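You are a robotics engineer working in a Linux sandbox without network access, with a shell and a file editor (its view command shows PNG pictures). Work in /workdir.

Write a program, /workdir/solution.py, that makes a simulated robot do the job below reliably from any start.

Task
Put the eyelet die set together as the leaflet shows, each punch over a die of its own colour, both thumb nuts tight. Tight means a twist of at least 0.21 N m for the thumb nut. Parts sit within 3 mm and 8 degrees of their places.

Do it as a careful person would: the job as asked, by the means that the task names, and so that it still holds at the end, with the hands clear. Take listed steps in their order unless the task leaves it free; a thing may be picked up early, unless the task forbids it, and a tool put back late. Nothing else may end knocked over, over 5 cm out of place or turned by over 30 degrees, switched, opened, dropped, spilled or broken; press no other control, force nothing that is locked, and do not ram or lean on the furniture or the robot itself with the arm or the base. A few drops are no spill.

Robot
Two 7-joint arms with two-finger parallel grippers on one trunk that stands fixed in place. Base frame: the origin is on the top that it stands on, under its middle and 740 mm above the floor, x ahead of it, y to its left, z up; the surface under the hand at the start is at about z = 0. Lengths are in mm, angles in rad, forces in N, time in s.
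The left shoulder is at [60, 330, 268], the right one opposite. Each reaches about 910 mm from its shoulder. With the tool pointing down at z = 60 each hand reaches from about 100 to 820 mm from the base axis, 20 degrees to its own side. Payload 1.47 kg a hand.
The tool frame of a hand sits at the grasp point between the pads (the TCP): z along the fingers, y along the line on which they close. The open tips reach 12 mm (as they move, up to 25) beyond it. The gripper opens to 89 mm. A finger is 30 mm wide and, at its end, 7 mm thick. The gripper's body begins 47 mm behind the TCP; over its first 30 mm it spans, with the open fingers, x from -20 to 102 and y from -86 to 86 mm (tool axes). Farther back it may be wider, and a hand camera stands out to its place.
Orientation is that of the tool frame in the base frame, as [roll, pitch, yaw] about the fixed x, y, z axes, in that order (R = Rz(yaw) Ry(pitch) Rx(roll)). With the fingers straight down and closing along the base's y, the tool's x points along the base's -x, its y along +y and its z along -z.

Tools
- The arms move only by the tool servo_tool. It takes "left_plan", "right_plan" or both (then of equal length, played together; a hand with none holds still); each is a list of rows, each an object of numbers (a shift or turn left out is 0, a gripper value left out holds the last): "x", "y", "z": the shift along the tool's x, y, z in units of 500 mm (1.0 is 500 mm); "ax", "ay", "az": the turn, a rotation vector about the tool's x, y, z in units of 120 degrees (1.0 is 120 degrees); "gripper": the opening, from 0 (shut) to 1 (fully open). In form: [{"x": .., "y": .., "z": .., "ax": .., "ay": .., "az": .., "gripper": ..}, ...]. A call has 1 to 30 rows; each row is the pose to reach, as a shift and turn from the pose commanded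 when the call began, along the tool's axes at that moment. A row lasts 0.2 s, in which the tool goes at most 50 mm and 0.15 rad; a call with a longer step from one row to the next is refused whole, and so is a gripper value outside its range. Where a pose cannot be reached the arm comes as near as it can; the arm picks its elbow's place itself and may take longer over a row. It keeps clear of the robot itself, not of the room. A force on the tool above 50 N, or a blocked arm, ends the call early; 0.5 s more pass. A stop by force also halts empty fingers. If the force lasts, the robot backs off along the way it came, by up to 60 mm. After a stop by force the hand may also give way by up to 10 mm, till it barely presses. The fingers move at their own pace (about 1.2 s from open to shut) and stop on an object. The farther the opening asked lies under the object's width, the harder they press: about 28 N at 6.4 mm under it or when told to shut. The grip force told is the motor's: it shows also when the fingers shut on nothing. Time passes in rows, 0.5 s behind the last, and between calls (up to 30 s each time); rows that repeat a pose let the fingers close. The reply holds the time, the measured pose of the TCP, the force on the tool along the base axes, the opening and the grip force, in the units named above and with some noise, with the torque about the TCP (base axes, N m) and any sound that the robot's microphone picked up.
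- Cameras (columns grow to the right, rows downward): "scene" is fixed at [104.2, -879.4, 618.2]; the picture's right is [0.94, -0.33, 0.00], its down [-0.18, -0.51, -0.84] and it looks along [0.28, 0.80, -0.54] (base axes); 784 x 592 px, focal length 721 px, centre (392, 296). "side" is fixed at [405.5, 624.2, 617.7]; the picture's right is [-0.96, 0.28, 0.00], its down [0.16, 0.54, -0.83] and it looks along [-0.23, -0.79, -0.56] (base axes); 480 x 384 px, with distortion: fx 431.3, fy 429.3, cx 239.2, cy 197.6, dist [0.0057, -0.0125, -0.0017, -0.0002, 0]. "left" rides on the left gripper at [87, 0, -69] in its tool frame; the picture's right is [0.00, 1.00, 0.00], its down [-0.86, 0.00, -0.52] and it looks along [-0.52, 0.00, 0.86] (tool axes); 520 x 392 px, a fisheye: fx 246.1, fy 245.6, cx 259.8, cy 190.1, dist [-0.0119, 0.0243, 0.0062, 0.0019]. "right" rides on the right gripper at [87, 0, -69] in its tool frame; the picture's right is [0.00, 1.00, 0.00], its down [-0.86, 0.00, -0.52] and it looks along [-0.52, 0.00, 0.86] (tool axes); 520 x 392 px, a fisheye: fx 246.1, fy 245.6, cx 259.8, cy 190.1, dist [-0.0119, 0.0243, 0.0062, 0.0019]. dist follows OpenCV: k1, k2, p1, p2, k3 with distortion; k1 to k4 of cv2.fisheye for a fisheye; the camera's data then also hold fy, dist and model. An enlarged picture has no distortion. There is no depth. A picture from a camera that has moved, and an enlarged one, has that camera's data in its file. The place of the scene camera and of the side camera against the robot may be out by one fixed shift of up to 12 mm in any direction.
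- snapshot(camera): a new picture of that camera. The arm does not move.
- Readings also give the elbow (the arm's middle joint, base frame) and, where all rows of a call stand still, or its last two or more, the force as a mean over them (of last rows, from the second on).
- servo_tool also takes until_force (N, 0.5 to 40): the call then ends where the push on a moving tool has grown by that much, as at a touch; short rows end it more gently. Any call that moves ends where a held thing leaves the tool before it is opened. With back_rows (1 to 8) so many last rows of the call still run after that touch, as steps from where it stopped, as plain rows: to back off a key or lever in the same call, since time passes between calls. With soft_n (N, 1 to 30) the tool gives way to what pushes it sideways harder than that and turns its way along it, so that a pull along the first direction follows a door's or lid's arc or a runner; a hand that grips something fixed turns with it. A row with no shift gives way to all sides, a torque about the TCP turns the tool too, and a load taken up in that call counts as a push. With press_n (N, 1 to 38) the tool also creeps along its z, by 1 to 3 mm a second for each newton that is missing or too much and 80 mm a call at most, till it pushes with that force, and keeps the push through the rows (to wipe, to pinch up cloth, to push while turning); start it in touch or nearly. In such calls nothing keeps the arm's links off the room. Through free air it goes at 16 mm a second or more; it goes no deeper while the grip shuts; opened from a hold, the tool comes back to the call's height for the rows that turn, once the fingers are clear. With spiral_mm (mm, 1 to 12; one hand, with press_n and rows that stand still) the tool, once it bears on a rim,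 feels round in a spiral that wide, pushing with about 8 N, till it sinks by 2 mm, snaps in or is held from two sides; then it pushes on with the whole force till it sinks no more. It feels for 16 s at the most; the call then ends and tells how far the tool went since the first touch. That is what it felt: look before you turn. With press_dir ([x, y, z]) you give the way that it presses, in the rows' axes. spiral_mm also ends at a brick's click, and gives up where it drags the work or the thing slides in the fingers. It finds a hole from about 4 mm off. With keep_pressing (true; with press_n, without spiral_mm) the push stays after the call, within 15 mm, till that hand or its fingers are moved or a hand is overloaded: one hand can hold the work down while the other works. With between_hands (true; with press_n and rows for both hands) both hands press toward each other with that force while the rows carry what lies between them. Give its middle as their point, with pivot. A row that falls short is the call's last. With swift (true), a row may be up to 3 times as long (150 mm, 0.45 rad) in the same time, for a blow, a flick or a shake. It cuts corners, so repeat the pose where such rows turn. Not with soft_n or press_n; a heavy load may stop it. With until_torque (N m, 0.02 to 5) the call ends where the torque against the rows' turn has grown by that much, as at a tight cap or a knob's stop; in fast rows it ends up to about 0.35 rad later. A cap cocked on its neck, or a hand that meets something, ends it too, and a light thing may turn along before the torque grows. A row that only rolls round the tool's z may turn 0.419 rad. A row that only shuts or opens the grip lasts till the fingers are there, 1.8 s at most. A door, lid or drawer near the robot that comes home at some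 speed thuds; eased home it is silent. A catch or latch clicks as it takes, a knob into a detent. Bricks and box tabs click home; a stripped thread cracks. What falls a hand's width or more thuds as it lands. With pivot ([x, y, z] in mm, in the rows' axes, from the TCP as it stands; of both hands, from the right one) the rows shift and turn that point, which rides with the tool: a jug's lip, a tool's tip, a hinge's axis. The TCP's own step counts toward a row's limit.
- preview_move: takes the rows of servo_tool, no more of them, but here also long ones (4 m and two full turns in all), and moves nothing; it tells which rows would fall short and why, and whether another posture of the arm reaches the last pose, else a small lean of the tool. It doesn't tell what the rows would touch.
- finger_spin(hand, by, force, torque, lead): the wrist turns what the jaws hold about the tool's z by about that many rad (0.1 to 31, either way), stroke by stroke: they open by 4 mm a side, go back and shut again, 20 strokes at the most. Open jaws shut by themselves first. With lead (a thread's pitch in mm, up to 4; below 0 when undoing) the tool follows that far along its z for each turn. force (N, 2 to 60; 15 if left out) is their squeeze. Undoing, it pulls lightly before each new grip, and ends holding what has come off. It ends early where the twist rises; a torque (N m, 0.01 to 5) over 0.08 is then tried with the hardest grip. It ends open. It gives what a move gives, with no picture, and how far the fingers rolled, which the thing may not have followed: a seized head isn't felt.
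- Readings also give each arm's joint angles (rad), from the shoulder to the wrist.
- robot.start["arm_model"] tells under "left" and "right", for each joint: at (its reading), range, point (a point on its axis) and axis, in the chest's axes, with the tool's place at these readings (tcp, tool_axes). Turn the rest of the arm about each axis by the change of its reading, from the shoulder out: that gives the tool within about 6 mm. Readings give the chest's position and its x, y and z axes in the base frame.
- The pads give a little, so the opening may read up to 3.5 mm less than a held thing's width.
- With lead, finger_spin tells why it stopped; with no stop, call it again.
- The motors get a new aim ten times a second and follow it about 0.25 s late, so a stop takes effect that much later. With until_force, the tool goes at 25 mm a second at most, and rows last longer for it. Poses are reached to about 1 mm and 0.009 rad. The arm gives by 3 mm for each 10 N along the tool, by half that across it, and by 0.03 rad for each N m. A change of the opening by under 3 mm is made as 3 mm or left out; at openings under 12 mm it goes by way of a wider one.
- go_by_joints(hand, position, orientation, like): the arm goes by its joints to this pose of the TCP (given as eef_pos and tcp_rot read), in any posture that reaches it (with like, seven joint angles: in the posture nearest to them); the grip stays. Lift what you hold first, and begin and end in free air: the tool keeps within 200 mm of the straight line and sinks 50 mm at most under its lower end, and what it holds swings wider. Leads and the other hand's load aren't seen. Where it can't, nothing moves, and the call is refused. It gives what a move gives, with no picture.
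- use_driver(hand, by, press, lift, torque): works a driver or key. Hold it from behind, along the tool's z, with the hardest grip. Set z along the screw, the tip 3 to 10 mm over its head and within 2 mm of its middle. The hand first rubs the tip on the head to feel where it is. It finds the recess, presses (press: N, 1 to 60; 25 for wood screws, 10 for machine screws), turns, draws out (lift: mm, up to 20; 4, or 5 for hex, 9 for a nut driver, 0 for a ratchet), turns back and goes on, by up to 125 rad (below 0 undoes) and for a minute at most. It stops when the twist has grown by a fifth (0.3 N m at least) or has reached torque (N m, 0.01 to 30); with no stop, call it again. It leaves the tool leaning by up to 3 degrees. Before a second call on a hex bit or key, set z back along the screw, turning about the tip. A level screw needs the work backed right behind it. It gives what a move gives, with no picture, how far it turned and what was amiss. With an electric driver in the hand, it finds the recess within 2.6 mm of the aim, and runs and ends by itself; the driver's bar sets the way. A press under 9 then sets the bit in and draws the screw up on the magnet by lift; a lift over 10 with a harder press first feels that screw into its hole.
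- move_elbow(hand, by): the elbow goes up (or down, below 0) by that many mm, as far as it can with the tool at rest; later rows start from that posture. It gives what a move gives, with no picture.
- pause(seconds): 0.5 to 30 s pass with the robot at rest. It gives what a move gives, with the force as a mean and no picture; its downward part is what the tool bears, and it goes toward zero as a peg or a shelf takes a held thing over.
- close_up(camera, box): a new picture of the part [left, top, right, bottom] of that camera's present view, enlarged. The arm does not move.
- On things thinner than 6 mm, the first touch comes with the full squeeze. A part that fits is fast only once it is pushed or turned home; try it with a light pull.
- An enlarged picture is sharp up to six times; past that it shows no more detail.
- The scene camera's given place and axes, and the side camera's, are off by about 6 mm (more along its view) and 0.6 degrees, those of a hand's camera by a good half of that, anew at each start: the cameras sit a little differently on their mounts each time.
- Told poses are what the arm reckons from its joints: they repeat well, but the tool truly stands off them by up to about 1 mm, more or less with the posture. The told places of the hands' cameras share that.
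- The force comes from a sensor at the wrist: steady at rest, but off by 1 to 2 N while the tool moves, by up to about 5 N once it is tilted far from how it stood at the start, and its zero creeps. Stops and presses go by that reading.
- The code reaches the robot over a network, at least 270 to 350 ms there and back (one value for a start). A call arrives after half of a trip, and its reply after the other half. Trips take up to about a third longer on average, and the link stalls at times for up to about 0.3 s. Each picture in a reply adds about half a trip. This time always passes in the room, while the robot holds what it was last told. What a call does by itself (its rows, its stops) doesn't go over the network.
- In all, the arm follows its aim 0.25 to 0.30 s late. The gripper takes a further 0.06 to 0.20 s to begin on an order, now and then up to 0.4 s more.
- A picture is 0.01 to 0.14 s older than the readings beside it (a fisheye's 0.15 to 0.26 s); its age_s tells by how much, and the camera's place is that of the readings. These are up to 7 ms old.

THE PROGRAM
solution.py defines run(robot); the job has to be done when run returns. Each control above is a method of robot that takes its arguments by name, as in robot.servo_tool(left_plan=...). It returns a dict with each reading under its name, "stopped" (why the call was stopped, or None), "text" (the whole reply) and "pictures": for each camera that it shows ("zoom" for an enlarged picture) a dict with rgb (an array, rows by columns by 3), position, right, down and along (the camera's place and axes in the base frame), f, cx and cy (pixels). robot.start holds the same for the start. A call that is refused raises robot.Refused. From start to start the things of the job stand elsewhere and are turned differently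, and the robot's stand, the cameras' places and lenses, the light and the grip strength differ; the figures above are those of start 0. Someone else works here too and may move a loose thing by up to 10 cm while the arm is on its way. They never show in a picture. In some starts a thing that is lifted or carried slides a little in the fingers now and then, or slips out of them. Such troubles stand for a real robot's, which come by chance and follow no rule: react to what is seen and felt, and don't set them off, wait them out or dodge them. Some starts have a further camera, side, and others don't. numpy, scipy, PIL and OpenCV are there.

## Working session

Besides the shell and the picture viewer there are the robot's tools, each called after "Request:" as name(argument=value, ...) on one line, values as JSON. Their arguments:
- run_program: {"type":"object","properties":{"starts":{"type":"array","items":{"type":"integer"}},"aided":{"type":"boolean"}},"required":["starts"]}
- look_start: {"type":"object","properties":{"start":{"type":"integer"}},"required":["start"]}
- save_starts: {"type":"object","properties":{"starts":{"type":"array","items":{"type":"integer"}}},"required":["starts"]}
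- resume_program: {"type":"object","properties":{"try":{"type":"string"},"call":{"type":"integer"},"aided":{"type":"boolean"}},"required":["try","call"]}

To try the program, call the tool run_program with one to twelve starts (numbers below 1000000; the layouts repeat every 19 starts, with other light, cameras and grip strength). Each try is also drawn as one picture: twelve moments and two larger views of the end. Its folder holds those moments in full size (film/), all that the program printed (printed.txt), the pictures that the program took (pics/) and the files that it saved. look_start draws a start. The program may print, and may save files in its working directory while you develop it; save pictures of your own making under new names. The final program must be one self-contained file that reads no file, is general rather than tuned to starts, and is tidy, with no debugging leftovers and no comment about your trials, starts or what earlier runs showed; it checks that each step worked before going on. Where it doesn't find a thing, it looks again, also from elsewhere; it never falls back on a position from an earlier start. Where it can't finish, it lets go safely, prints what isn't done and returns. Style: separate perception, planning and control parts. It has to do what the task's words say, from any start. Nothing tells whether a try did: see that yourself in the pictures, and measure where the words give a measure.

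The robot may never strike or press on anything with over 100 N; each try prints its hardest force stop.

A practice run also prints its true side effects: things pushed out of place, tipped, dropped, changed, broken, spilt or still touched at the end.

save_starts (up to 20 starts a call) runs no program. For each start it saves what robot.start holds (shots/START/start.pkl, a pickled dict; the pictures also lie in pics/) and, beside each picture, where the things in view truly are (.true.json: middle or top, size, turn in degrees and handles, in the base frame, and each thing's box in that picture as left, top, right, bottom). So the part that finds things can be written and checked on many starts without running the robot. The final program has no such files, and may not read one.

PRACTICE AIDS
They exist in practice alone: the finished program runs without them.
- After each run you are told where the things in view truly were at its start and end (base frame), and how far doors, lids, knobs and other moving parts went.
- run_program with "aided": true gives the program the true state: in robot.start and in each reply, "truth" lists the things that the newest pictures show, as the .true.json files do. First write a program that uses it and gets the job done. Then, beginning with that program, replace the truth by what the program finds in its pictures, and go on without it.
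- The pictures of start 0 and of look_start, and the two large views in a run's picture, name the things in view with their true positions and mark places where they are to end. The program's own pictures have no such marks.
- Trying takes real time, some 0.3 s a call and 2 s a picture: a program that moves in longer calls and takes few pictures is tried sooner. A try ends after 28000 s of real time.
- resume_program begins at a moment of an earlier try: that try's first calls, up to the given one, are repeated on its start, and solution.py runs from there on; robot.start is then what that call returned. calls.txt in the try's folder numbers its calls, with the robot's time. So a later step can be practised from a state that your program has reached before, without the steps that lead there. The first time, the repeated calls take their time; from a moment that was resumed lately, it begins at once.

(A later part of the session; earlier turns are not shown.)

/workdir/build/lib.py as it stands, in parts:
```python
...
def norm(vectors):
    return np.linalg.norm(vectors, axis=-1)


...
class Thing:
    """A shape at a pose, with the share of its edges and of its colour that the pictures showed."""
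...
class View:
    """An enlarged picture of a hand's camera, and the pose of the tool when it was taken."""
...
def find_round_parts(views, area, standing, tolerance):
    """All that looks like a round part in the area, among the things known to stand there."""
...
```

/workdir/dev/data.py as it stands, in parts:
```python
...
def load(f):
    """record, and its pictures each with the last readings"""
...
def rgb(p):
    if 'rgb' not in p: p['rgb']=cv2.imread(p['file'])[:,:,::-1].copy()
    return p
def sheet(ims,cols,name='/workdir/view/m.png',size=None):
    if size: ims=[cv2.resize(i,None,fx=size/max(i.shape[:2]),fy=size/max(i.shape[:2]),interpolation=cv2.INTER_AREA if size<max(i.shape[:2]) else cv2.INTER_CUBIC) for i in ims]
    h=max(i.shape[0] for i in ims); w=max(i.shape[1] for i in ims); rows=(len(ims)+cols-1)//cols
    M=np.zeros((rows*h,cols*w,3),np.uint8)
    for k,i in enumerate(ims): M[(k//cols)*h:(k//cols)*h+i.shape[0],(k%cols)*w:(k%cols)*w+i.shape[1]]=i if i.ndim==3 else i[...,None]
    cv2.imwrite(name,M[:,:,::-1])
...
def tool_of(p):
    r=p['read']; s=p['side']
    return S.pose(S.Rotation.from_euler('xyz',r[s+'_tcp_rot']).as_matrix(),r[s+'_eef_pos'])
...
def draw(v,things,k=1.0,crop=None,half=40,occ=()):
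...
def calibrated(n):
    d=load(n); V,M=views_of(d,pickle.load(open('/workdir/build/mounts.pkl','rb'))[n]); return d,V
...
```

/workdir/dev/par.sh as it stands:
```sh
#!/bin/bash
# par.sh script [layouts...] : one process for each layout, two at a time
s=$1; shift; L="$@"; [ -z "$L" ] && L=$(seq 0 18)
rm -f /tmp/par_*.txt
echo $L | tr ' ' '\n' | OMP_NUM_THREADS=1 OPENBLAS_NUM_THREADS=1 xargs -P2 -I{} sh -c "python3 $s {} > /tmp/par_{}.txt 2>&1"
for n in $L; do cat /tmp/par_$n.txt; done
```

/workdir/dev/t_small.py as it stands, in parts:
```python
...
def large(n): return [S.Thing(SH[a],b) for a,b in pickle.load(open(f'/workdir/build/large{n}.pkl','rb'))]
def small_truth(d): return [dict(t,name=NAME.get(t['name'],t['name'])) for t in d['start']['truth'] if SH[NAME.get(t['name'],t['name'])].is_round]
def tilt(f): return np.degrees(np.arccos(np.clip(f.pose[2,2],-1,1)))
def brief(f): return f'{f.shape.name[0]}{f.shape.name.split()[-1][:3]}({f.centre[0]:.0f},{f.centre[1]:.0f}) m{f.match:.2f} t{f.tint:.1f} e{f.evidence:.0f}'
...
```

Request:
run_program(starts=[0,1,2,7,8,11,14,15,16,18,5,6], aided=true)

```text
start 0: the program ran to its end; ended at 157 s after 89 calls; force stops 0; side effects: none; picture: runs/023_start0/film.png
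truly, at the start (base frame, mm): die shoe middle [450.0, -140.0, 60.0], turned 98.0 degrees; eyelet die middle [334.0, -169.0, 13.0], turned 76.0 degrees; eyelet punch middle [460.0, 109.0, 7.0], turned -173.0 degrees; eyelet die middle [267.0, -112.0, 13.0], turned -117.0 degrees; eyelet punch middle [218.0, 187.0, 7.0], turned 11.0 degrees; hook die middle [300.0, -52.0, 11.0], turned 175.0 degrees; hook punch middle [159.0, -117.0, 22.0], turned 124.0 degrees; hook die middle [295.0, -235.0, 11.0], turned -29.0 degrees; hook punch middle [290.0, -11.0, 31.0], turned -87.0 degrees; die spring middle [420.0, 157.0, 31.0], turned 75.0 degrees; nylon collar middle [507.0, 84.0, 5.0], turned 79.0 degrees; die spring middle [329.0, -106.0, 22.0], turned 6.0 degrees; nylon collar middle [166.0, 116.0, 5.0], turned -137.0 degrees; punch holder middle [351.0, -315.0, 28.0], turned -168.0 degrees; striker plate middle [366.0, -388.0, 25.0], turned -168.0 degrees; edge fence middle [378.0, -449.0, 29.0], turned -168.0 degrees
truly, at the end (base frame, mm): die shoe middle [450.0, -140.0, 60.0], turned 98.0 degrees; eyelet die middle [334.0, -169.0, 13.0], turned 76.0 degrees; eyelet punch middle [460.0, 109.0, 7.0], turned -173.0 degrees; eyelet die middle [267.0, -112.0, 13.0], turned -117.0 degrees; eyelet punch middle [218.0, 187.0, 7.0], turned 11.0 degrees; hook die middle [300.0, -52.0, 11.0], turned 175.0 degrees; hook punch middle [159.0, -117.0, 22.0], turned 124.0 degrees; hook die middle [295.0, -235.0, 11.0], turned -29.0 degrees; hook punch middle [290.0, -11.0, 31.0], turned -87.0 degrees; die spring middle [420.0, 157.0, 31.0], turned 75.0 degrees; nylon collar middle [507.0, 84.0, 5.0], turned 79.0 degrees; die spring middle [329.0, -106.0, 22.0], turned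 6.0 degrees; nylon collar middle [166.0, 116.0, 5.0], turned -137.0 degrees; punch holder middle [351.0, -315.0, 28.0], turned -168.0 degrees; striker plate middle [366.0, -388.0, 25.0], turned -168.0 degrees; edge fence middle [378.0, -449.0, 29.0], turned -168.0 degrees
go left [196. 167. 161.] None 3.1 [ 0.09 -0.84  0.43  2.85  0.6   1.38 -0.66] [ 0.55 -0.77  0.    2.87  0.34  1.23 -0.4 ]
done 157.0

start 1: the program ran to its end; ended at 155 s after 84 calls; force stops 0; side effects: none; picture: runs/023_start1/film.png
truly, at the start (base frame, mm): die shoe middle [310.0, -188.0, 60.0], turned -84.0 degrees; eyelet die middle [80.0, 25.0, 13.0], turned -100.0 degrees; eyelet punch middle [368.0, 31.0, 16.0], turned 175.0 degrees; eyelet die middle [105.0, -18.0, 13.0], turned 99.0 degrees; eyelet punch middle [346.0, 75.0, 16.0], turned -4.0 degrees; hook die middle [285.0, 81.0, 20.0], turned -12.0 degrees; hook punch middle [208.0, -237.0, 22.0], turned 142.0 degrees; hook die middle [111.0, -75.0, 11.0], turned -23.0 degrees; hook punch middle [173.0, 150.0, 22.0], turned -148.0 degrees; die spring middle [207.0, -95.0, 22.0], turned 24.0 degrees; nylon collar middle [338.0, 133.0, 11.0], turned 109.0 degrees; die spring middle [506.0, 38.0, 22.0], turned 163.0 degrees; nylon collar middle [442.0, -234.0, 5.0], turned 131.0 degrees; punch holder middle [344.0, -386.0, 28.0], turned 180.0 degrees; striker plate middle [344.0, -460.0, 25.0], turned 180.0 degrees; edge fence middle [343.0, -522.0, 29.0], turned 180.0 degrees
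truly, at the end (base frame, mm): die shoe middle [310.0, -188.0, 60.0], turned -84.0 degrees; eyelet die middle [80.0, 25.0, 13.0], turned -100.0 degrees; eyelet punch middle [368.0, 31.0, 16.0], turned 175.0 degrees; eyelet die middle [105.0, -18.0, 13.0], turned 99.0 degrees; eyelet punch middle [346.0, 75.0, 16.0], turned -4.0 degrees; hook die middle [285.0, 81.0, 20.0], turned -12.0 degrees; hook punch middle [208.0, -237.0, 22.0], turned 142.0 degrees; hook die middle [111.0, -75.0, 11.0], turned -23.0 degrees; hook punch middle [173.0, 150.0, 22.0], turned -148.0 degrees; die spring middle [207.0, -95.0, 22.0], turned 24.0 degrees; nylon collar middle [338.0, 133.0, 11.0], turned 109.0 degrees; die spring middle [506.0, 38.0, 22.0], turned 163.0 degrees; nylon collar middle [442.0, -234.0, 5.0], turned 131.0 degrees; punch holder middle [344.0, -386.0, 28.0], turned 180.0 degrees; striker plate middle [344.0, -460.0, 25.0], turned 180.0 degrees; edge fence middle [343.0, -522.0, 29.0], turned 180.0 degrees
no route right [ 176. -104.  185.]
no route right [ 186. -116.  186.]
no route right [ 214. -102.  188.]
done 155.2

start 2: the program ran to its end; ended at 160 s after 90 calls; force stops 0; side effects: none; picture: runs/023_start2/film.png
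truly, at the start (base frame, mm): die shoe middle [138.0, -165.0, 60.0], turned -27.0 degrees; eyelet die middle [114.0, 164.0, 13.0], turned 136.0 degrees; eyelet punch middle [170.0, 199.0, 7.0], turned -78.0 degrees; eyelet die middle [474.0, 80.0, 13.0], turned -44.0 degrees; eyelet punch middle [160.0, -28.0, 7.0], turned 78.0 degrees; hook die middle [378.0, -261.0, 11.0], turned -56.0 degrees; hook punch middle [381.0, 53.0, 31.0], turned -61.0 degrees; hook die middle [315.0, 22.0, 20.0], turned -64.0 degrees; hook punch middle [116.0, 77.0, 22.0], turned 72.0 degrees; die spring middle [71.0, 53.0, 22.0], turned -178.0 degrees; nylon collar middle [396.0, 108.0, 14.0], turned 160.0 degrees; die spring middle [291.0, 216.0, 22.0], turned 179.0 degrees; nylon collar middle [446.0, 167.0, 5.0], turned -73.0 degrees; punch holder middle [309.0, -349.0, 28.0], turned -166.0 degrees; striker plate middle [328.0, -420.0, 25.0], turned -166.0 degrees; edge fence middle [343.0, -481.0, 29.0], turned -166.0 degrees
truly, at the end (base frame, mm): die shoe middle [138.0, -165.0, 60.0], turned -27.0 degrees; eyelet die middle [114.0, 164.0, 13.0], turned 136.0 degrees; eyelet punch middle [170.0, 199.0, 7.0], turned -78.0 degrees; eyelet die middle [474.0, 80.0, 13.0], turned -44.0 degrees; eyelet punch middle [160.0, -28.0, 7.0], turned 78.0 degrees; hook die middle [378.0, -261.0, 11.0], turned -56.0 degrees; hook punch middle [381.0, 53.0, 31.0], turned -61.0 degrees; hook die middle [315.0, 22.0, 20.0], turned -64.0 degrees; hook punch middle [116.0, 77.0, 22.0], turned 72.0 degrees; die spring middle [71.0, 53.0, 22.0], turned -178.0 degrees; nylon collar middle [396.0, 108.0, 14.0], turned 160.0 degrees; die spring middle [291.0, 216.0, 22.0], turned 179.0 degrees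; nylon collar middle [446.0, 167.0, 5.0], turned -73.0 degrees; punch holder middle [309.0, -349.0, 28.0], turned -166.0 degrees; striker plate middle [328.0, -420.0, 25.0], turned -166.0 degrees; edge fence middle [343.0, -481.0, 29.0], turned -166.0 degrees
go right [ 85. 110. 178.] None 31.3 [ 1.82  0.18 -0.39  1.96  0.09  1.36 -1.44] [ 1.56  0.23  0.    1.87 -0.09  1.39 -1.56]
go right [ 270. -560.  330.] None 3.2 [ 0.1  -0.76 -0.62  2.24 -0.41  1.56  0.4 ] [-0.83 -0.57  0.    2.27 -0.    1.44 -0.05]
done 159.4

start 7: the program ran to its end; ended at 151 s after 88 calls; force stops 0; side effects: none; picture: runs/023_start7/film.png
truly, at the start (base frame, mm): die shoe middle [347.0, -116.0, 60.0], turned -85.0 degrees; eyelet die middle [440.0, -19.0, 13.0], turned -31.0 degrees; eyelet punch middle [242.0, -21.0, 7.0], turned -137.0 degrees; eyelet die middle [413.0, 92.0, 22.0], turned 56.0 degrees; eyelet punch middle [455.0, 142.0, 12.0], turned -70.0 degrees; hook die middle [169.0, 16.0, 11.0], turned 64.0 degrees; hook punch middle [296.0, 14.0, 22.0], turned 91.0 degrees; hook die middle [174.0, 159.0, 11.0], turned -23.0 degrees; hook punch middle [493.0, -59.0, 22.0], turned -43.0 degrees; die spring middle [134.0, 213.0, 22.0], turned -110.0 degrees; nylon collar middle [555.0, 189.0, 5.0], turned -64.0 degrees; die spring middle [478.0, 218.0, 13.0], turned -89.0 degrees; nylon collar middle [385.0, 226.0, 14.0], turned 64.0 degrees; punch holder middle [280.0, -305.0, 28.0], turned 165.0 degrees; striker plate middle [261.0, -376.0, 25.0], turned 165.0 degrees; edge fence middle [245.0, -436.0, 29.0], turned 165.0 degrees
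truly, at the end (base frame, mm): die shoe middle [347.0, -116.0, 60.0], turned -85.0 degrees; eyelet die middle [440.0, -19.0, 13.0], turned -31.0 degrees; eyelet punch middle [242.0, -21.0, 7.0], turned -137.0 degrees; eyelet die middle [413.0, 92.0, 22.0], turned 56.0 degrees; eyelet punch middle [455.0, 142.0, 12.0], turned -70.0 degrees; hook die middle [169.0, 16.0, 11.0], turned 64.0 degrees; hook punch middle [296.0, 14.0, 22.0], turned 91.0 degrees; hook die middle [174.0, 159.0, 11.0], turned -23.0 degrees; hook punch middle [493.0, -59.0, 22.0], turned -43.0 degrees; die spring middle [134.0, 213.0, 22.0], turned -110.0 degrees; nylon collar middle [555.0, 189.0, 5.0], turned -64.0 degrees; die spring middle [478.0, 218.0, 13.0], turned -89.0 degrees; nylon collar middle [385.0, 226.0, 14.0], turned 64.0 degrees; punch holder middle [280.0, -305.0, 28.0], turned 165.0 degrees; striker plate middle [261.0, -376.0, 25.0], turned 165.0 degrees; edge fence middle [245.0, -436.0, 29.0], turned 165.0 degrees
done 150.7

start 8: the program ran to its end; ended at 154 s after 88 calls; force stops 0; side effects: none; picture: runs/023_start8/film.png
truly, at the start (base frame, mm): die shoe middle [346.0, -30.0, 60.0], turned -177.0 degrees; eyelet die middle [177.0, 354.0, 13.0], turned 16.0 degrees; eyelet punch middle [480.0, 81.0, 7.0], turned 27.0 degrees; eyelet die middle [104.0, 51.0, 13.0], turned 73.0 degrees; eyelet punch middle [313.0, 65.0, 7.0], turned 165.0 degrees; hook die middle [183.0, 87.0, 11.0], turned -83.0 degrees; hook punch middle [265.0, 66.0, 22.0], turned 172.0 degrees; hook die middle [427.0, 268.0, 20.0], turned -123.0 degrees; hook punch middle [197.0, -60.0, 22.0], turned 110.0 degrees; die spring middle [575.0, 314.0, 22.0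], turned 44.0 degrees; nylon collar middle [475.0, 148.0, 5.0], turned -91.0 degrees; die spring middle [379.0, 64.0, 22.0], turned -108.0 degrees; nylon collar middle [482.0, 18.0, 5.0], turned 105.0 degrees; punch holder middle [254.0, -175.0, 28.0], turned -168.0 degrees; striker plate middle [270.0, -248.0, 25.0], turned -168.0 degrees; edge fence middle [282.0, -308.0, 29.0], turned -168.0 degrees
truly, at the end (base frame, mm): die shoe middle [346.0, -30.0, 60.0], turned -177.0 degrees; eyelet die middle [177.0, 354.0, 13.0], turned 16.0 degrees; eyelet punch middle [480.0, 81.0, 7.0], turned 27.0 degrees; eyelet die middle [104.0, 51.0, 13.0], turned 73.0 degrees; eyelet punch middle [313.0, 65.0, 7.0], turned 165.0 degrees; hook die middle [183.0, 87.0, 11.0], turned -83.0 degrees; hook punch middle [265.0, 66.0, 22.0], turned 172.0 degrees; hook die middle [427.0, 268.0, 20.0], turned -123.0 degrees; hook punch middle [197.0, -60.0, 22.0], turned 110.0 degrees; die spring middle [575.0, 314.0, 22.0], turned 44.0 degrees; nylon collar middle [475.0, 148.0, 5.0], turned -91.0 degrees; die spring middle [379.0, 64.0, 22.0], turned -108.0 degrees; nylon collar middle [482.0, 18.0, 5.0], turned 105.0 degrees; punch holder middle [254.0, -175.0, 28.0], turned -168.0 degrees; striker plate middle [270.0, -248.0, 25.0], turned -168.0 degrees; edge fence middle [282.0, -308.0, 29.0], turned -168.0 degrees
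go right [118. 108. 169.] None 14.3 [ 1.49  0.18 -0.05  1.96 -0.05  1.3  -1.7 ] [ 1.5   0.24  0.    1.88 -0.12  1.36 -1.62]
done 153.4

start 11: the program ran to its end; ended at 163 s after 89 calls; force stops 0; side effects: none; picture: runs/023_start11/film.png
truly, at the start (base frame, mm): die shoe middle [339.0, -29.0, 60.0], turned -167.0 degrees; eyelet die middle [355.0, 147.0, 22.0], turned -97.0 degrees; eyelet punch middle [481.0, -1.0, 7.0], turned 45.0 degrees; eyelet die middle [182.0, 44.0, 13.0], turned 177.0 degrees; eyelet punch middle [453.0, 304.0, 7.0], turned -107.0 degrees; hook die middle [326.0, -130.0, 11.0], turned -16.0 degrees; hook punch middle [216.0, 271.0, 7.0], turned 79.0 degrees; hook die middle [498.0, 226.0, 11.0], turned 104.0 degrees; hook punch middle [191.0, 290.0, 22.0], turned -116.0 degrees; die spring middle [557.0, 263.0, 22.0], turned 106.0 degrees; nylon collar middle [168.0, 151.0, 5.0], turned -137.0 degrees; die spring middle [339.0, 49.0, 13.0], turned -1.0 degrees; nylon collar middle [189.0, -17.0, 5.0], turned 152.0 degrees; punch holder middle [331.0, -213.0, 28.0], turned -179.0 degrees; striker plate middle [332.0, -287.0, 25.0], turned -179.0 degrees; edge fence middle [332.0, -349.0, 29.0], turned -179.0 degrees
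truly, at the end (base frame, mm): die shoe middle [339.0, -29.0, 60.0], turned -167.0 degrees; eyelet die middle [355.0, 147.0, 22.0], turned -97.0 degrees; eyelet punch middle [481.0, -1.0, 7.0], turned 45.0 degrees; eyelet die middle [182.0, 44.0, 13.0], turned 177.0 degrees; eyelet punch middle [453.0, 304.0, 7.0], turned -107.0 degrees; hook die middle [326.0, -130.0, 11.0], turned -16.0 degrees; hook punch middle [216.0, 271.0, 7.0], turned 79.0 degrees; hook die middle [498.0, 226.0, 11.0], turned 104.0 degrees; hook punch middle [191.0, 290.0, 22.0], turned -116.0 degrees; die spring middle [557.0, 263.0, 22.0], turned 106.0 degrees; nylon collar middle [168.0, 151.0, 5.0], turned -137.0 degrees; die spring middle [339.0, 49.0, 13.0], turned -1.0 degrees; nylon collar middle [189.0, -17.0, 5.0], turned 152.0 degrees; punch holder middle [331.0, -213.0, 28.0], turned -179.0 degrees; striker plate middle [332.0, -287.0, 25.0], turned -179.0 degrees; edge fence middle [332.0, -349.0, 29.0], turned -179.0 degrees
done 162.9

start 14: the program ran to its end; ended at 152 s after 90 calls; force stops 0; side effects: none; picture: runs/023_start14/film.png
truly, at the start (base frame, mm): die shoe middle [231.0, -193.0, 60.0], turned -77.0 degrees; eyelet die middle [232.0, -43.0, 13.0], turned -112.0 degrees; eyelet punch middle [477.0, -177.0, 7.0], turned 122.0 degrees; eyelet die middle [551.0, 76.0, 13.0], turned -69.0 degrees; eyelet punch middle [282.0, 147.0, 7.0], turned 47.0 degrees; hook die middle [138.0, 148.0, 11.0], turned 89.0 degrees; hook punch middle [492.0, 128.0, 22.0], turned 48.0 degrees; hook die middle [89.0, -72.0, 11.0], turned 40.0 degrees; hook punch middle [205.0, 169.0, 22.0], turned -168.0 degrees; die spring middle [379.0,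 72.0, 31.0], turned 32.0 degrees; nylon collar middle [408.0, -173.0, 5.0], turned -147.0 degrees; die spring middle [492.0, -44.0, 22.0], turned 140.0 degrees; nylon collar middle [490.0, 51.0, 5.0], turned -119.0 degrees; punch holder middle [287.0, -373.0, 28.0], turned -174.0 degrees; striker plate middle [295.0, -446.0, 25.0], turned -174.0 degrees; edge fence middle [301.0, -508.0, 29.0], turned -174.0 degrees
truly, at the end (base frame, mm): die shoe middle [231.0, -193.0, 60.0], turned -77.0 degrees; eyelet die middle [232.0, -43.0, 13.0], turned -112.0 degrees; eyelet punch middle [477.0, -177.0, 7.0], turned 122.0 degrees; eyelet die middle [551.0, 76.0, 13.0], turned -69.0 degrees; eyelet punch middle [282.0, 147.0, 7.0], turned 47.0 degrees; hook die middle [138.0, 148.0, 11.0], turned 89.0 degrees; hook punch middle [492.0, 128.0, 22.0], turned 48.0 degrees; hook die middle [89.0, -72.0, 11.0], turned 40.0 degrees; hook punch middle [205.0, 169.0, 22.0], turned -168.0 degrees; die spring middle [379.0, 72.0, 31.0], turned 32.0 degrees; nylon collar middle [408.0, -173.0, 5.0], turned -147.0 degrees; die spring middle [492.0, -44.0, 22.0], turned 140.0 degrees; nylon collar middle [490.0, 51.0, 5.0], turned -119.0 degrees; punch holder middle [287.0, -373.0, 28.0], turned -174.0 degrees; striker plate middle [295.0, -446.0, 25.0], turned -174.0 degrees; edge fence middle [301.0, -508.0, 29.0], turned -174.0 degrees
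go right [ 270. -560.  330.] None 4.3 [-0.12 -0.7  -0.5   2.26 -0.31  1.51  0.29] [-0.83 -0.57  0.    2.27 -0.    1.45 -0.05]
done 151.9

start 15: the program ran to its end; ended at 169 s after 87 calls; force stops 0; side effects: none; picture: runs/023_start15/film.png
truly, at the start (base frame, mm): die shoe middle [280.0, -218.0, 60.0], turned -94.0 degrees; eyelet die middle [192.0, 116.0, 13.0], turned -106.0 degrees; eyelet punch middle [294.0, 142.0, 7.0], turned -83.0 degrees; eyelet die middle [454.0, -106.0, 13.0], turned 93.0 degrees; eyelet punch middle [513.0, 55.0, 7.0], turned -120.0 degrees; hook die middle [105.0, -114.0, 11.0], turned 170.0 degrees; hook punch middle [174.0, 16.0, 22.0], turned 65.0 degrees; hook die middle [379.0, -109.0, 11.0], turned 88.0 degrees; hook punch middle [331.0, 149.0, 12.0], turned 55.0 degrees; die spring middle [463.0, -178.0, 22.0], turned -100.0 degrees; nylon collar middle [135.0, -178.0, 5.0], turned 6.0 degrees; die spring middle [422.0, 122.0, 31.0], turned -165.0 degrees; nylon collar middle [186.0, 61.0, 5.0], turned -14.0 degrees; punch holder middle [274.0, -406.0, 28.0], turned 176.0 degrees; striker plate middle [268.0, -480.0, 25.0], turned 176.0 degrees; edge fence middle [264.0, -542.0, 29.0], turned 176.0 degrees
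truly, at the end (base frame, mm): die shoe middle [280.0, -218.0, 60.0], turned -94.0 degrees; eyelet die middle [192.0, 116.0, 13.0], turned -106.0 degrees; eyelet punch middle [294.0, 142.0, 7.0], turned -83.0 degrees; eyelet die middle [454.0, -106.0, 13.0], turned 93.0 degrees; eyelet punch middle [513.0, 55.0, 7.0], turned -120.0 degrees; hook die middle [105.0, -114.0, 11.0], turned 170.0 degrees; hook punch middle [174.0, 16.0, 22.0], turned 65.0 degrees; hook die middle [379.0, -109.0, 11.0], turned 88.0 degrees; hook punch middle [331.0, 149.0, 12.0], turned 55.0 degrees; die spring middle [463.0, -178.0, 22.0], turned -100.0 degrees; nylon collar middle [135.0, -178.0, 5.0], turned 6.0 degrees; die spring middle [422.0, 122.0, 31.0], turned -165.0 degrees; nylon collar middle [186.0, 61.0, 5.0], turned -14.0 degrees; punch holder middle [274.0, -406.0, 28.0], turned 176.0 degrees; striker plate middle [268.0, -480.0, 25.0], turned 176.0 degrees; edge fence middle [264.0, -542.0, 29.0], turned 176.0 degrees
no route right [  32. -136.  159.]
done 168.6

start 16: the program ran to its end; ended at 157 s after 88 calls; force stops 0; side effects: none; picture: runs/023_start16/film.png
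truly, at the start (base frame, mm): die shoe middle [284.0, -184.0, 60.0], turned 179.0 degrees; eyelet die middle [318.0, -52.0, 13.0], turned -24.0 degrees; eyelet punch middle [155.0, 25.0, 7.0], turned -173.0 degrees; eyelet die middle [191.0, 205.0, 13.0], turned -117.0 degrees; eyelet punch middle [284.0, 68.0, 16.0], turned -18.0 degrees; hook die middle [162.0, 67.0, 11.0], turned 48.0 degrees; hook punch middle [148.0, 129.0, 22.0], turned -41.0 degrees; hook die middle [367.0, -75.0, 11.0], turned 161.0 degrees; hook punch middle [279.0, -54.0, 22.0], turned 169.0 degrees; die spring middle [524.0, 90.0, 22.0], turned -131.0 degrees; nylon collar middle [244.0, 184.0, 11.0], turned 87.0 degrees; die spring middle [455.0, -66.0, 22.0], turned -102.0 degrees; nylon collar middle [385.0, 1.0, 14.0], turned -76.0 degrees; punch holder middle [361.0, -299.0, 28.0], turned 174.0 degrees; striker plate middle [353.0, -372.0, 25.0], turned 174.0 degrees; edge fence middle [346.0, -434.0, 29.0], turned 174.0 degrees
truly, at the end (base frame, mm): die shoe middle [284.0, -184.0, 60.0], turned 179.0 degrees; eyelet die middle [318.0, -52.0, 13.0], turned -24.0 degrees; eyelet punch middle [155.0, 25.0, 7.0], turned -173.0 degrees; eyelet die middle [191.0, 205.0, 13.0], turned -117.0 degrees; eyelet punch middle [284.0, 68.0, 16.0], turned -18.0 degrees; hook die middle [162.0, 67.0, 11.0], turned 48.0 degrees; hook punch middle [148.0, 129.0, 22.0], turned -41.0 degrees; hook die middle [367.0, -75.0, 11.0], turned 161.0 degrees; hook punch middle [279.0, -54.0, 22.0], turned 169.0 degrees; die spring middle [524.0, 90.0, 22.0], turned -131.0 degrees; nylon collar middle [244.0, 184.0, 11.0], turned 87.0 degrees; die spring middle [455.0, -66.0, 22.0], turned -102.0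 degrees; nylon collar middle [385.0, 1.0, 14.0], turned -76.0 degrees; punch holder middle [361.0, -299.0, 28.0], turned 174.0 degrees; striker plate middle [353.0, -372.0, 25.0], turned 174.0 degrees; edge fence middle [346.0, -434.0, 29.0], turned 174.0 degrees
done 156.5

start 18: the program ran to its end; ended at 159 s after 89 calls; force stops 0; side effects: none; picture: runs/023_start18/film.png
truly, at the start (base frame, mm): die shoe middle [272.0, -57.0, 60.0], turned -90.0 degrees; eyelet die middle [489.0, 207.0, 13.0], turned 76.0 degrees; eyelet punch middle [413.0, -63.0, 7.0], turned 160.0 degrees; eyelet die middle [347.0, 306.0, 13.0], turned -33.0 degrees; eyelet punch middle [121.0, 38.0, 7.0], turned -132.0 degrees; hook die middle [357.0, 117.0, 20.0], turned -34.0 degrees; hook punch middle [159.0, 270.0, 22.0], turned -142.0 degrees; hook die middle [462.0, 319.0, 11.0], turned 136.0 degrees; hook punch middle [427.0, -29.0, 22.0], turned 67.0 degrees; die spring middle [446.0, 41.0, 22.0], turned -75.0 degrees; nylon collar middle [171.0, 195.0, 10.0], turned 135.0 degrees; die spring middle [365.0, -81.0, 22.0], turned -79.0 degrees; nylon collar middle [145.0, -109.0, 5.0], turned 126.0 degrees; punch holder middle [305.0, -242.0, 28.0], turned -175.0 degrees; striker plate middle [311.0, -316.0, 25.0], turned -175.0 degrees; edge fence middle [316.0, -378.0, 29.0], turned -175.0 degrees
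truly, at the end (base frame, mm): die shoe middle [272.0, -57.0, 60.0], turned -90.0 degrees; eyelet die middle [489.0, 207.0, 13.0], turned 76.0 degrees; eyelet punch middle [413.0, -63.0, 7.0], turned 160.0 degrees; eyelet die middle [347.0, 306.0, 13.0], turned -33.0 degrees; eyelet punch middle [121.0, 38.0, 7.0], turned -132.0 degrees; hook die middle [357.0, 117.0, 20.0], turned -34.0 degrees; hook punch middle [159.0, 270.0, 22.0], turned -142.0 degrees; hook die middle [462.0, 319.0, 11.0], turned 136.0 degrees; hook punch middle [427.0, -29.0, 22.0], turned 67.0 degrees; die spring middle [446.0, 41.0, 22.0], turned -75.0 degrees; nylon collar middle [171.0, 195.0, 10.0], turned 135.0 degrees; die spring middle [365.0, -81.0, 22.0], turned -79.0 degrees; nylon collar middle [145.0, -109.0, 5.0], turned 126.0 degrees; punch holder middle [305.0, -242.0, 28.0], turned -175.0 degrees; striker plate middle [311.0, -316.0, 25.0], turned -175.0 degrees; edge fence middle [316.0, -378.0, 29.0], turned -175.0 degrees
done 159.2

start 5: the program ran to its end; ended at 163 s after 90 calls; force stops 0; side effects: none; picture: runs/023_start5/film.png
truly, at the start (base frame, mm): die shoe middle [151.0, -132.0, 60.0], turned 0.0 degrees; eyelet die middle [434.0, 128.0, 22.0], turned 166.0 degrees; eyelet punch middle [413.0, 246.0, 7.0], turned 61.0 degrees; eyelet die middle [352.0, 117.0, 22.0], turned -162.0 degrees; eyelet punch middle [165.0, 167.0, 7.0], turned 137.0 degrees; hook die middle [485.0, -85.0, 11.0], turned -123.0 degrees; hook punch middle [442.0, -50.0, 22.0], turned 137.0 degrees; hook die middle [331.0, 234.0, 11.0], turned 87.0 degrees; hook punch middle [476.0, 33.0, 22.0], turned 99.0 degrees; die spring middle [112.0, 0.0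, 22.0], turned 156.0 degrees; nylon collar middle [323.0, -6.0, 5.0], turned -88.0 degrees; die spring middle [487.0, -26.0, 22.0], turned -102.0 degrees; nylon collar middle [292.0, -94.0, 5.0], turned -77.0 degrees; punch holder middle [327.0, -281.0, 28.0], turned 158.0 degrees; striker plate middle [300.0, -350.0, 25.0], turned 158.0 degrees; edge fence middle [278.0, -408.0, 29.0], turned 158.0 degrees
truly, at the end (base frame, mm): die shoe middle [151.0, -132.0, 60.0], turned 0.0 degrees; eyelet die middle [434.0, 128.0, 22.0], turned 166.0 degrees; eyelet punch middle [413.0, 246.0, 7.0], turned 61.0 degrees; eyelet die middle [352.0, 117.0, 22.0], turned -162.0 degrees; eyelet punch middle [165.0, 167.0, 7.0], turned 137.0 degrees; hook die middle [485.0, -85.0, 11.0], turned -123.0 degrees; hook punch middle [442.0, -50.0, 22.0], turned 137.0 degrees; hook die middle [331.0, 234.0, 11.0], turned 87.0 degrees; hook punch middle [476.0, 33.0, 22.0], turned 99.0 degrees; die spring middle [112.0, 0.0, 22.0], turned 156.0 degrees; nylon collar middle [323.0, -6.0, 5.0], turned -88.0 degrees; die spring middle [487.0, -26.0, 22.0], turned -102.0 degrees; nylon collar middle [292.0, -94.0, 5.0], turned -77.0 degrees; punch holder middle [327.0, -281.0, 28.0], turned 158.0 degrees; striker plate middle [300.0, -350.0, 25.0], turned 158.0 degrees; edge fence middle [278.0, -408.0, 29.0], turned 158.0 degrees
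done 163.1

start 6: the program ran to its end; ended at 147 s after 88 calls; force stops 0; side effects: none; picture: runs/023_start6/film.png
truly, at the start (base frame, mm): die shoe middle [225.0, -209.0, 60.0], turned -55.0 degrees; eyelet die middle [482.0, -190.0, 13.0], turned 132.0 degrees; eyelet punch middle [384.0, -120.0, 7.0], turned 152.0 degrees; eyelet die middle [485.0, -116.0, 13.0], turned -164.0 degrees; eyelet punch middle [378.0, 134.0, 12.0], turned -132.0 degrees; hook die middle [261.0, -34.0, 20.0], turned 90.0 degrees; hook punch middle [86.0, 30.0, 22.0], turned 54.0 degrees; hook die middle [403.0, -16.0, 20.0], turned 150.0 degrees; hook punch middle [101.0, -110.0, 22.0], turned -66.0 degrees; die spring middle [462.0, -241.0, 22.0], turned 82.0 degrees; nylon collar middle [485.0, 61.0, 5.0], turned -127.0 degrees; die spring middle [492.0, -1.0, 22.0], turned -101.0 degrees; nylon collar middle [565.0, 132.0, 5.0], turned -32.0 degrees; punch holder middle [318.0, -374.0, 28.0], turned 179.0 degrees; striker plate middle [316.0, -448.0, 25.0], turned 179.0 degrees; edge fence middle [315.0, -510.0, 29.0], turned 179.0 degrees
truly, at the end (base frame, mm): die shoe middle [225.0, -209.0, 60.0], turned -55.0 degrees; eyelet die middle [482.0, -190.0, 13.0], turned 132.0 degrees; eyelet punch middle [384.0, -120.0, 7.0], turned 152.0 degrees; eyelet die middle [485.0, -116.0, 13.0], turned -164.0 degrees; eyelet punch middle [378.0, 134.0, 12.0], turned -132.0 degrees; hook die middle [261.0, -34.0, 20.0], turned 90.0 degrees; hook punch middle [86.0, 30.0, 22.0], turned 54.0 degrees; hook die middle [403.0, -16.0, 20.0], turned 150.0 degrees; hook punch middle [101.0, -110.0, 22.0], turned -66.0 degrees; die spring middle [462.0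, -241.0, 22.0], turned 82.0 degrees; nylon collar middle [485.0, 61.0, 5.0], turned -127.0 degrees; die spring middle [492.0, -1.0, 22.0], turned -101.0 degrees; nylon collar middle [565.0, 132.0, 5.0], turned -32.0 degrees; punch holder middle [318.0, -374.0, 28.0], turned 179.0 degrees; striker plate middle [316.0, -448.0, 25.0], turned 179.0 degrees; edge fence middle [315.0, -510.0, 29.0], turned 179.0 degrees
done 147.0
```

```bash
cd /workdir/dev; cat > t_close.py <<'E'
from t_small import *
import os
def close_sets(n):
    d0,V0=calibrated(n); cams={v.side:v.lens for v in V0}; d=load(f'/workdir/runs/023_start{n}'); sets={}
    for p,t in zip(d['pics'],d['extra']):
        v=S.View(rgb(p),tool_of(p),cams[p['side']],240); v.rgb=p['rgb']; sets.setdefault(tuple(t[2]),[]).append(v)
    return d,sets
def judge(f,t):
    e=S.norm(f.centre-t['centre']); dt=abs(tilt(f)-t['tilt'])
    if f.shape.has_equal_ends: dt=min(dt,abs(180-tilt(f)-t['tilt']))
    return e,dt
if __name__=='__main__':
  for n in map(int,sys.argv[1:]):
    d,sets=close_sets(n); L=large(n); tr=small_truth(d); t0=time.time(); out=[]; st=[]
    for c,vs in sets.items():
        c=np.array(c); t=min(tr,key=lambda t:S.norm(c-t['centre']))
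        if S.norm(c-t['centre'])>1: t=dict(name='thumb nut',centre=c,tilt=0)
        F=S.find_round_parts(vs,((c[0]-40,c[0]+40),(c[1]-40,c[1]+40)),L,0.5)
        f=min(F,key=lambda f:S.norm(f.centre-c),default=None)
        if f is None: out.append(f"    NONE {t['name']}{c}"); continue
        e,dt=judge(f,t); st.append((n,t['name'],c,t['tilt'],f.shape.name,f.pose,f.match,f.tint,f.evidence,[(g.shape.name,g.centre,g.match,g.evidence) for g in F if g is not f]))
        if e>(2.2 if t['name']!='thumb nut' else 5) or dt>5 or f.shape.name!=t['name'] or f.match<.45: out.append(f"    {t['name']}{c} tilt{t['tilt']} -> {brief(f)} tilt {tilt(f):.0f} d{f.centre-c} v{len(vs)}")
    print(n,f'{time.time()-t0:.0f}s'); print('\n'.join(out)); pickle.dump(st,open(f'/workdir/build/close{n}.pkl','wb'))
E
./par.sh t_close.py 0 1 2 5 6 7 8 11 14 15 16 18
```

```text
0 28s
    collar[166. 116.   5.] tilt0 -> ccol(167,117) m0.47 t0.9 e143 tilt 16 d[0.81 0.61 6.25] v3
    eyelet punch[218. 187.   7.] tilt81 -> epun(218,188) m0.51 t0.6 e94 tilt 79 d[-0.18  0.87  4.61] v3
    spring[420. 157.  31.] tilt0 -> sspr(417,158) m0.60 t1.0 e279 tilt 1 d[-2.56  0.5   2.54] v3
    eyelet punch[460. 109.   7.] tilt81 -> epun(458,110) m0.65 t0.6 e154 tilt 82 d[-1.7   1.12  3.17] v3
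    collar[507.  84.   5.] tilt0 -> ccol(504,86) m0.61 t0.8 e211 tilt 10 d[-2.74  2.37  3.1 ] v3
    thumb nut[571.  86.   9.] tilt0 -> tnut(569,86) m0.45 t1.0 e140 tilt 10 d[-1.84  0.01  3.23] v3
1 21s
    eyelet die[80. 25. 13.] tilt0 -> edie(80,24) m0.43 t0.6 e58 tilt 2 d[ 0.36 -0.62 -0.63] v3
    eyelet die[105. -18.  13.] tilt0 -> edie(105,-18) m0.42 t0.6 e50 tilt 2 d[ 0.19  0.01 -0.42] v3
    eyelet punch[368.  31.  16.] tilt81 -> epun(369,28) m0.43 t0.5 e39 tilt 87 d[ 1.07 -2.56  1.21] v3
2 22s
    eyelet punch[160. -28.   7.] tilt81 -> epun(159,-28) m0.49 t0.6 e79 tilt 86 d[-1.17 -0.39  0.45] v3
    eyelet die[114. 164.  13.] tilt0 -> edie(114,164) m0.42 t0.6 e50 tilt 5 d[ 0.27  0.16 -0.42] v3
    spring[291. 216.  22.] tilt89 -> sspr(291,218) m0.38 t0.9 e89 tilt 62 d[0.25 1.65 2.81] v3
    eyelet die[474.  80.  13.] tilt0 -> edie(474,82) m0.35 t0.6 e16 tilt 13 d[-0.06  1.58  0.28] v3
5 23s
    hook punch[476.  33.  22.] tilt0 -> hpun(478,33) m0.59 t0.7 e136 tilt 2 d[ 2.49 -0.18 -0.25] v3
    hook die[485. -85.  11.] tilt0 -> hdie(487,-85) m0.61 t0.8 e216 tilt 1 d[ 2.25 -0.36  0.86] v3
    eyelet die[434. 128.  22.] tilt0 -> edie(433,128) m0.43 t0.6 e41 tilt 3 d[-0.6   0.29 -0.78] v3
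6 19s
    hook die[261. -34.  20.] tilt0 -> hdie(262,-33) m0.68 t1.0 e227 tilt 2 d[0.63 1.49 1.81] v3
    eyelet punch[ 384. -120.    7.] tilt81 -> epun(385,-119) m0.58 t0.6 e125 tilt 83 d[1.23 1.06 2.55] v3
    hook die[403. -16.  20.] tilt0 -> hdie(404,-15) m0.57 t1.0 e208 tilt 0 d[1.38 1.11 1.87] v3
    thumb nut[449. -71.  13.] tilt0 -> tnut(449,-70) m0.50 t1.0 e167 tilt 36 d[-0.2   0.86  1.  ] v3
    eyelet die[ 482. -190.   13.] tilt0 -> edie(484,-190) m0.49 t0.6 e80 tilt 7 d[ 1.8  -0.07  0.37] v3
    eyelet die[ 485. -116.   13.] tilt0 -> edie(486,-114) m0.36 t0.6 e22 tilt 16 d[ 0.84  1.63 -0.1 ] v3
    collar[485.  61.   5.] tilt0 -> ccol(487,61) m0.60 t0.9 e216 tilt 10 d[ 2.43 -0.02  1.92] v3
7 24s
    hook die[169.  16.  11.] tilt0 -> hdie(171,18) m0.51 t1.0 e170 tilt 7 d[1.9  1.51 0.51] v3
    eyelet die[440. -19.  13.] tilt0 -> edie(440,-16) m0.41 t0.6 e41 tilt 15 d[ 0.26  2.91 -2.66] v3
8 20s
    collar[482.  18.   5.] tilt0 -> ccol(482,20) m0.48 t0.9 e149 tilt 18 d[0.2  1.74 2.48] v3
    collar[475. 148.   5.] tilt0 -> ccol(476,150) m0.62 t0.9 e223 tilt 12 d[0.54 1.67 1.48] v3
11 21s
    eyelet die[182.  44.  13.] tilt0 -> edie(183,42) m0.37 t0.6 e25 tilt 15 d[ 1.25 -2.4   0.48] v3
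    collar[189. -17.   5.] tilt0 -> ccol(189,-18) m0.59 t0.9 e213 tilt 8 d[ 0.46 -0.74  0.21] v3
    collar[168. 151.   5.] tilt0 -> ccol(168,152) m0.61 t0.8 e207 tilt 10 d[0.26 0.94 0.17] v3
    hook punch[191. 290.  22.] tilt0 -> hpun(216,271) m0.65 t1.0 e225 tilt 84 d[ 25.2  -18.98 -14.47] v3
14 20s
    eyelet die[551.  76.  13.] tilt0 -> edie(549,76) m0.48 t0.6 e80 tilt 7 d[-1.99 -0.42  1.07] v3
15 20s
    collar[186.  61.   5.] tilt0 -> ccol(185,61) m0.60 t0.9 e220 tilt 9 d[-1.02 -0.21 -0.  ] v3
    eyelet die[ 454. -106.   13.] tilt0 -> edie(454,-107) m0.36 t0.6 e19 tilt 3 d[-0.12 -0.69 -0.98] v3
    eyelet die[192. 116.  13.] tilt0 -> edie(192,116) m0.43 t0.6 e54 tilt 5 d[-0.31 -0.4  -1.85] v3
    eyelet punch[294. 142.   7.] tilt81 -> epun(295,142) m0.55 t0.5 e94 tilt 86 d[1.13 0.5  0.09] v3
16 22s
    eyelet die[318. -52.  13.] tilt0 -> edie(318,-52) m0.45 t0.6 e61 tilt 4 d[-0.27 -0.03 -1.65] v3
    eyelet die[191. 205.  13.] tilt0 -> edie(192,206) m0.36 t0.6 e20 tilt 16 d[1.04 1.27 0.68] v3
18 22s
    eyelet punch[413. -63.   7.] tilt81 -> hpun(427,-29) m0.50 t0.9 e122 tilt 1 d[13.55 34.22 15.23] v3
    eyelet die[489. 207.  13.] tilt0 -> edie(490,207) m0.43 t0.6 e56 tilt 4 d[ 1.06 -0.21  0.35] v3
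```

```bash
cd /workdir/dev; cat > v_close.py <<'E'
from t_close import *
ims=[]
for spec in sys.argv[1:]:
    n,x,y=map(int,spec.split(',')); d,sets=close_sets(n); st=pickle.load(open(f'/workdir/build/close{n}.pkl','rb'))
    c=min(sets,key=lambda c:np.hypot(c[0]-x,c[1]-y)); r=min(st,key=lambda r:S.norm(r[2]-c)); f=S.Thing(SH[r[4]],r[5])
    ims+=([draw(v,[f],k=250,crop=np.array(c),half=max(22,f.shape.reach+6)) for v in sets[c]]+[np.zeros((250,250,3),np.uint8)]*3)[:3]
sheet(ims,6)
E
python3 v_close.py 2,474,80 16,191,205 15,454,-106 7,440,-19 8,482,18 11,168,151 6,449,-71 0,166,116 1,368,31 2,291,216
```

```text
(no output)
```

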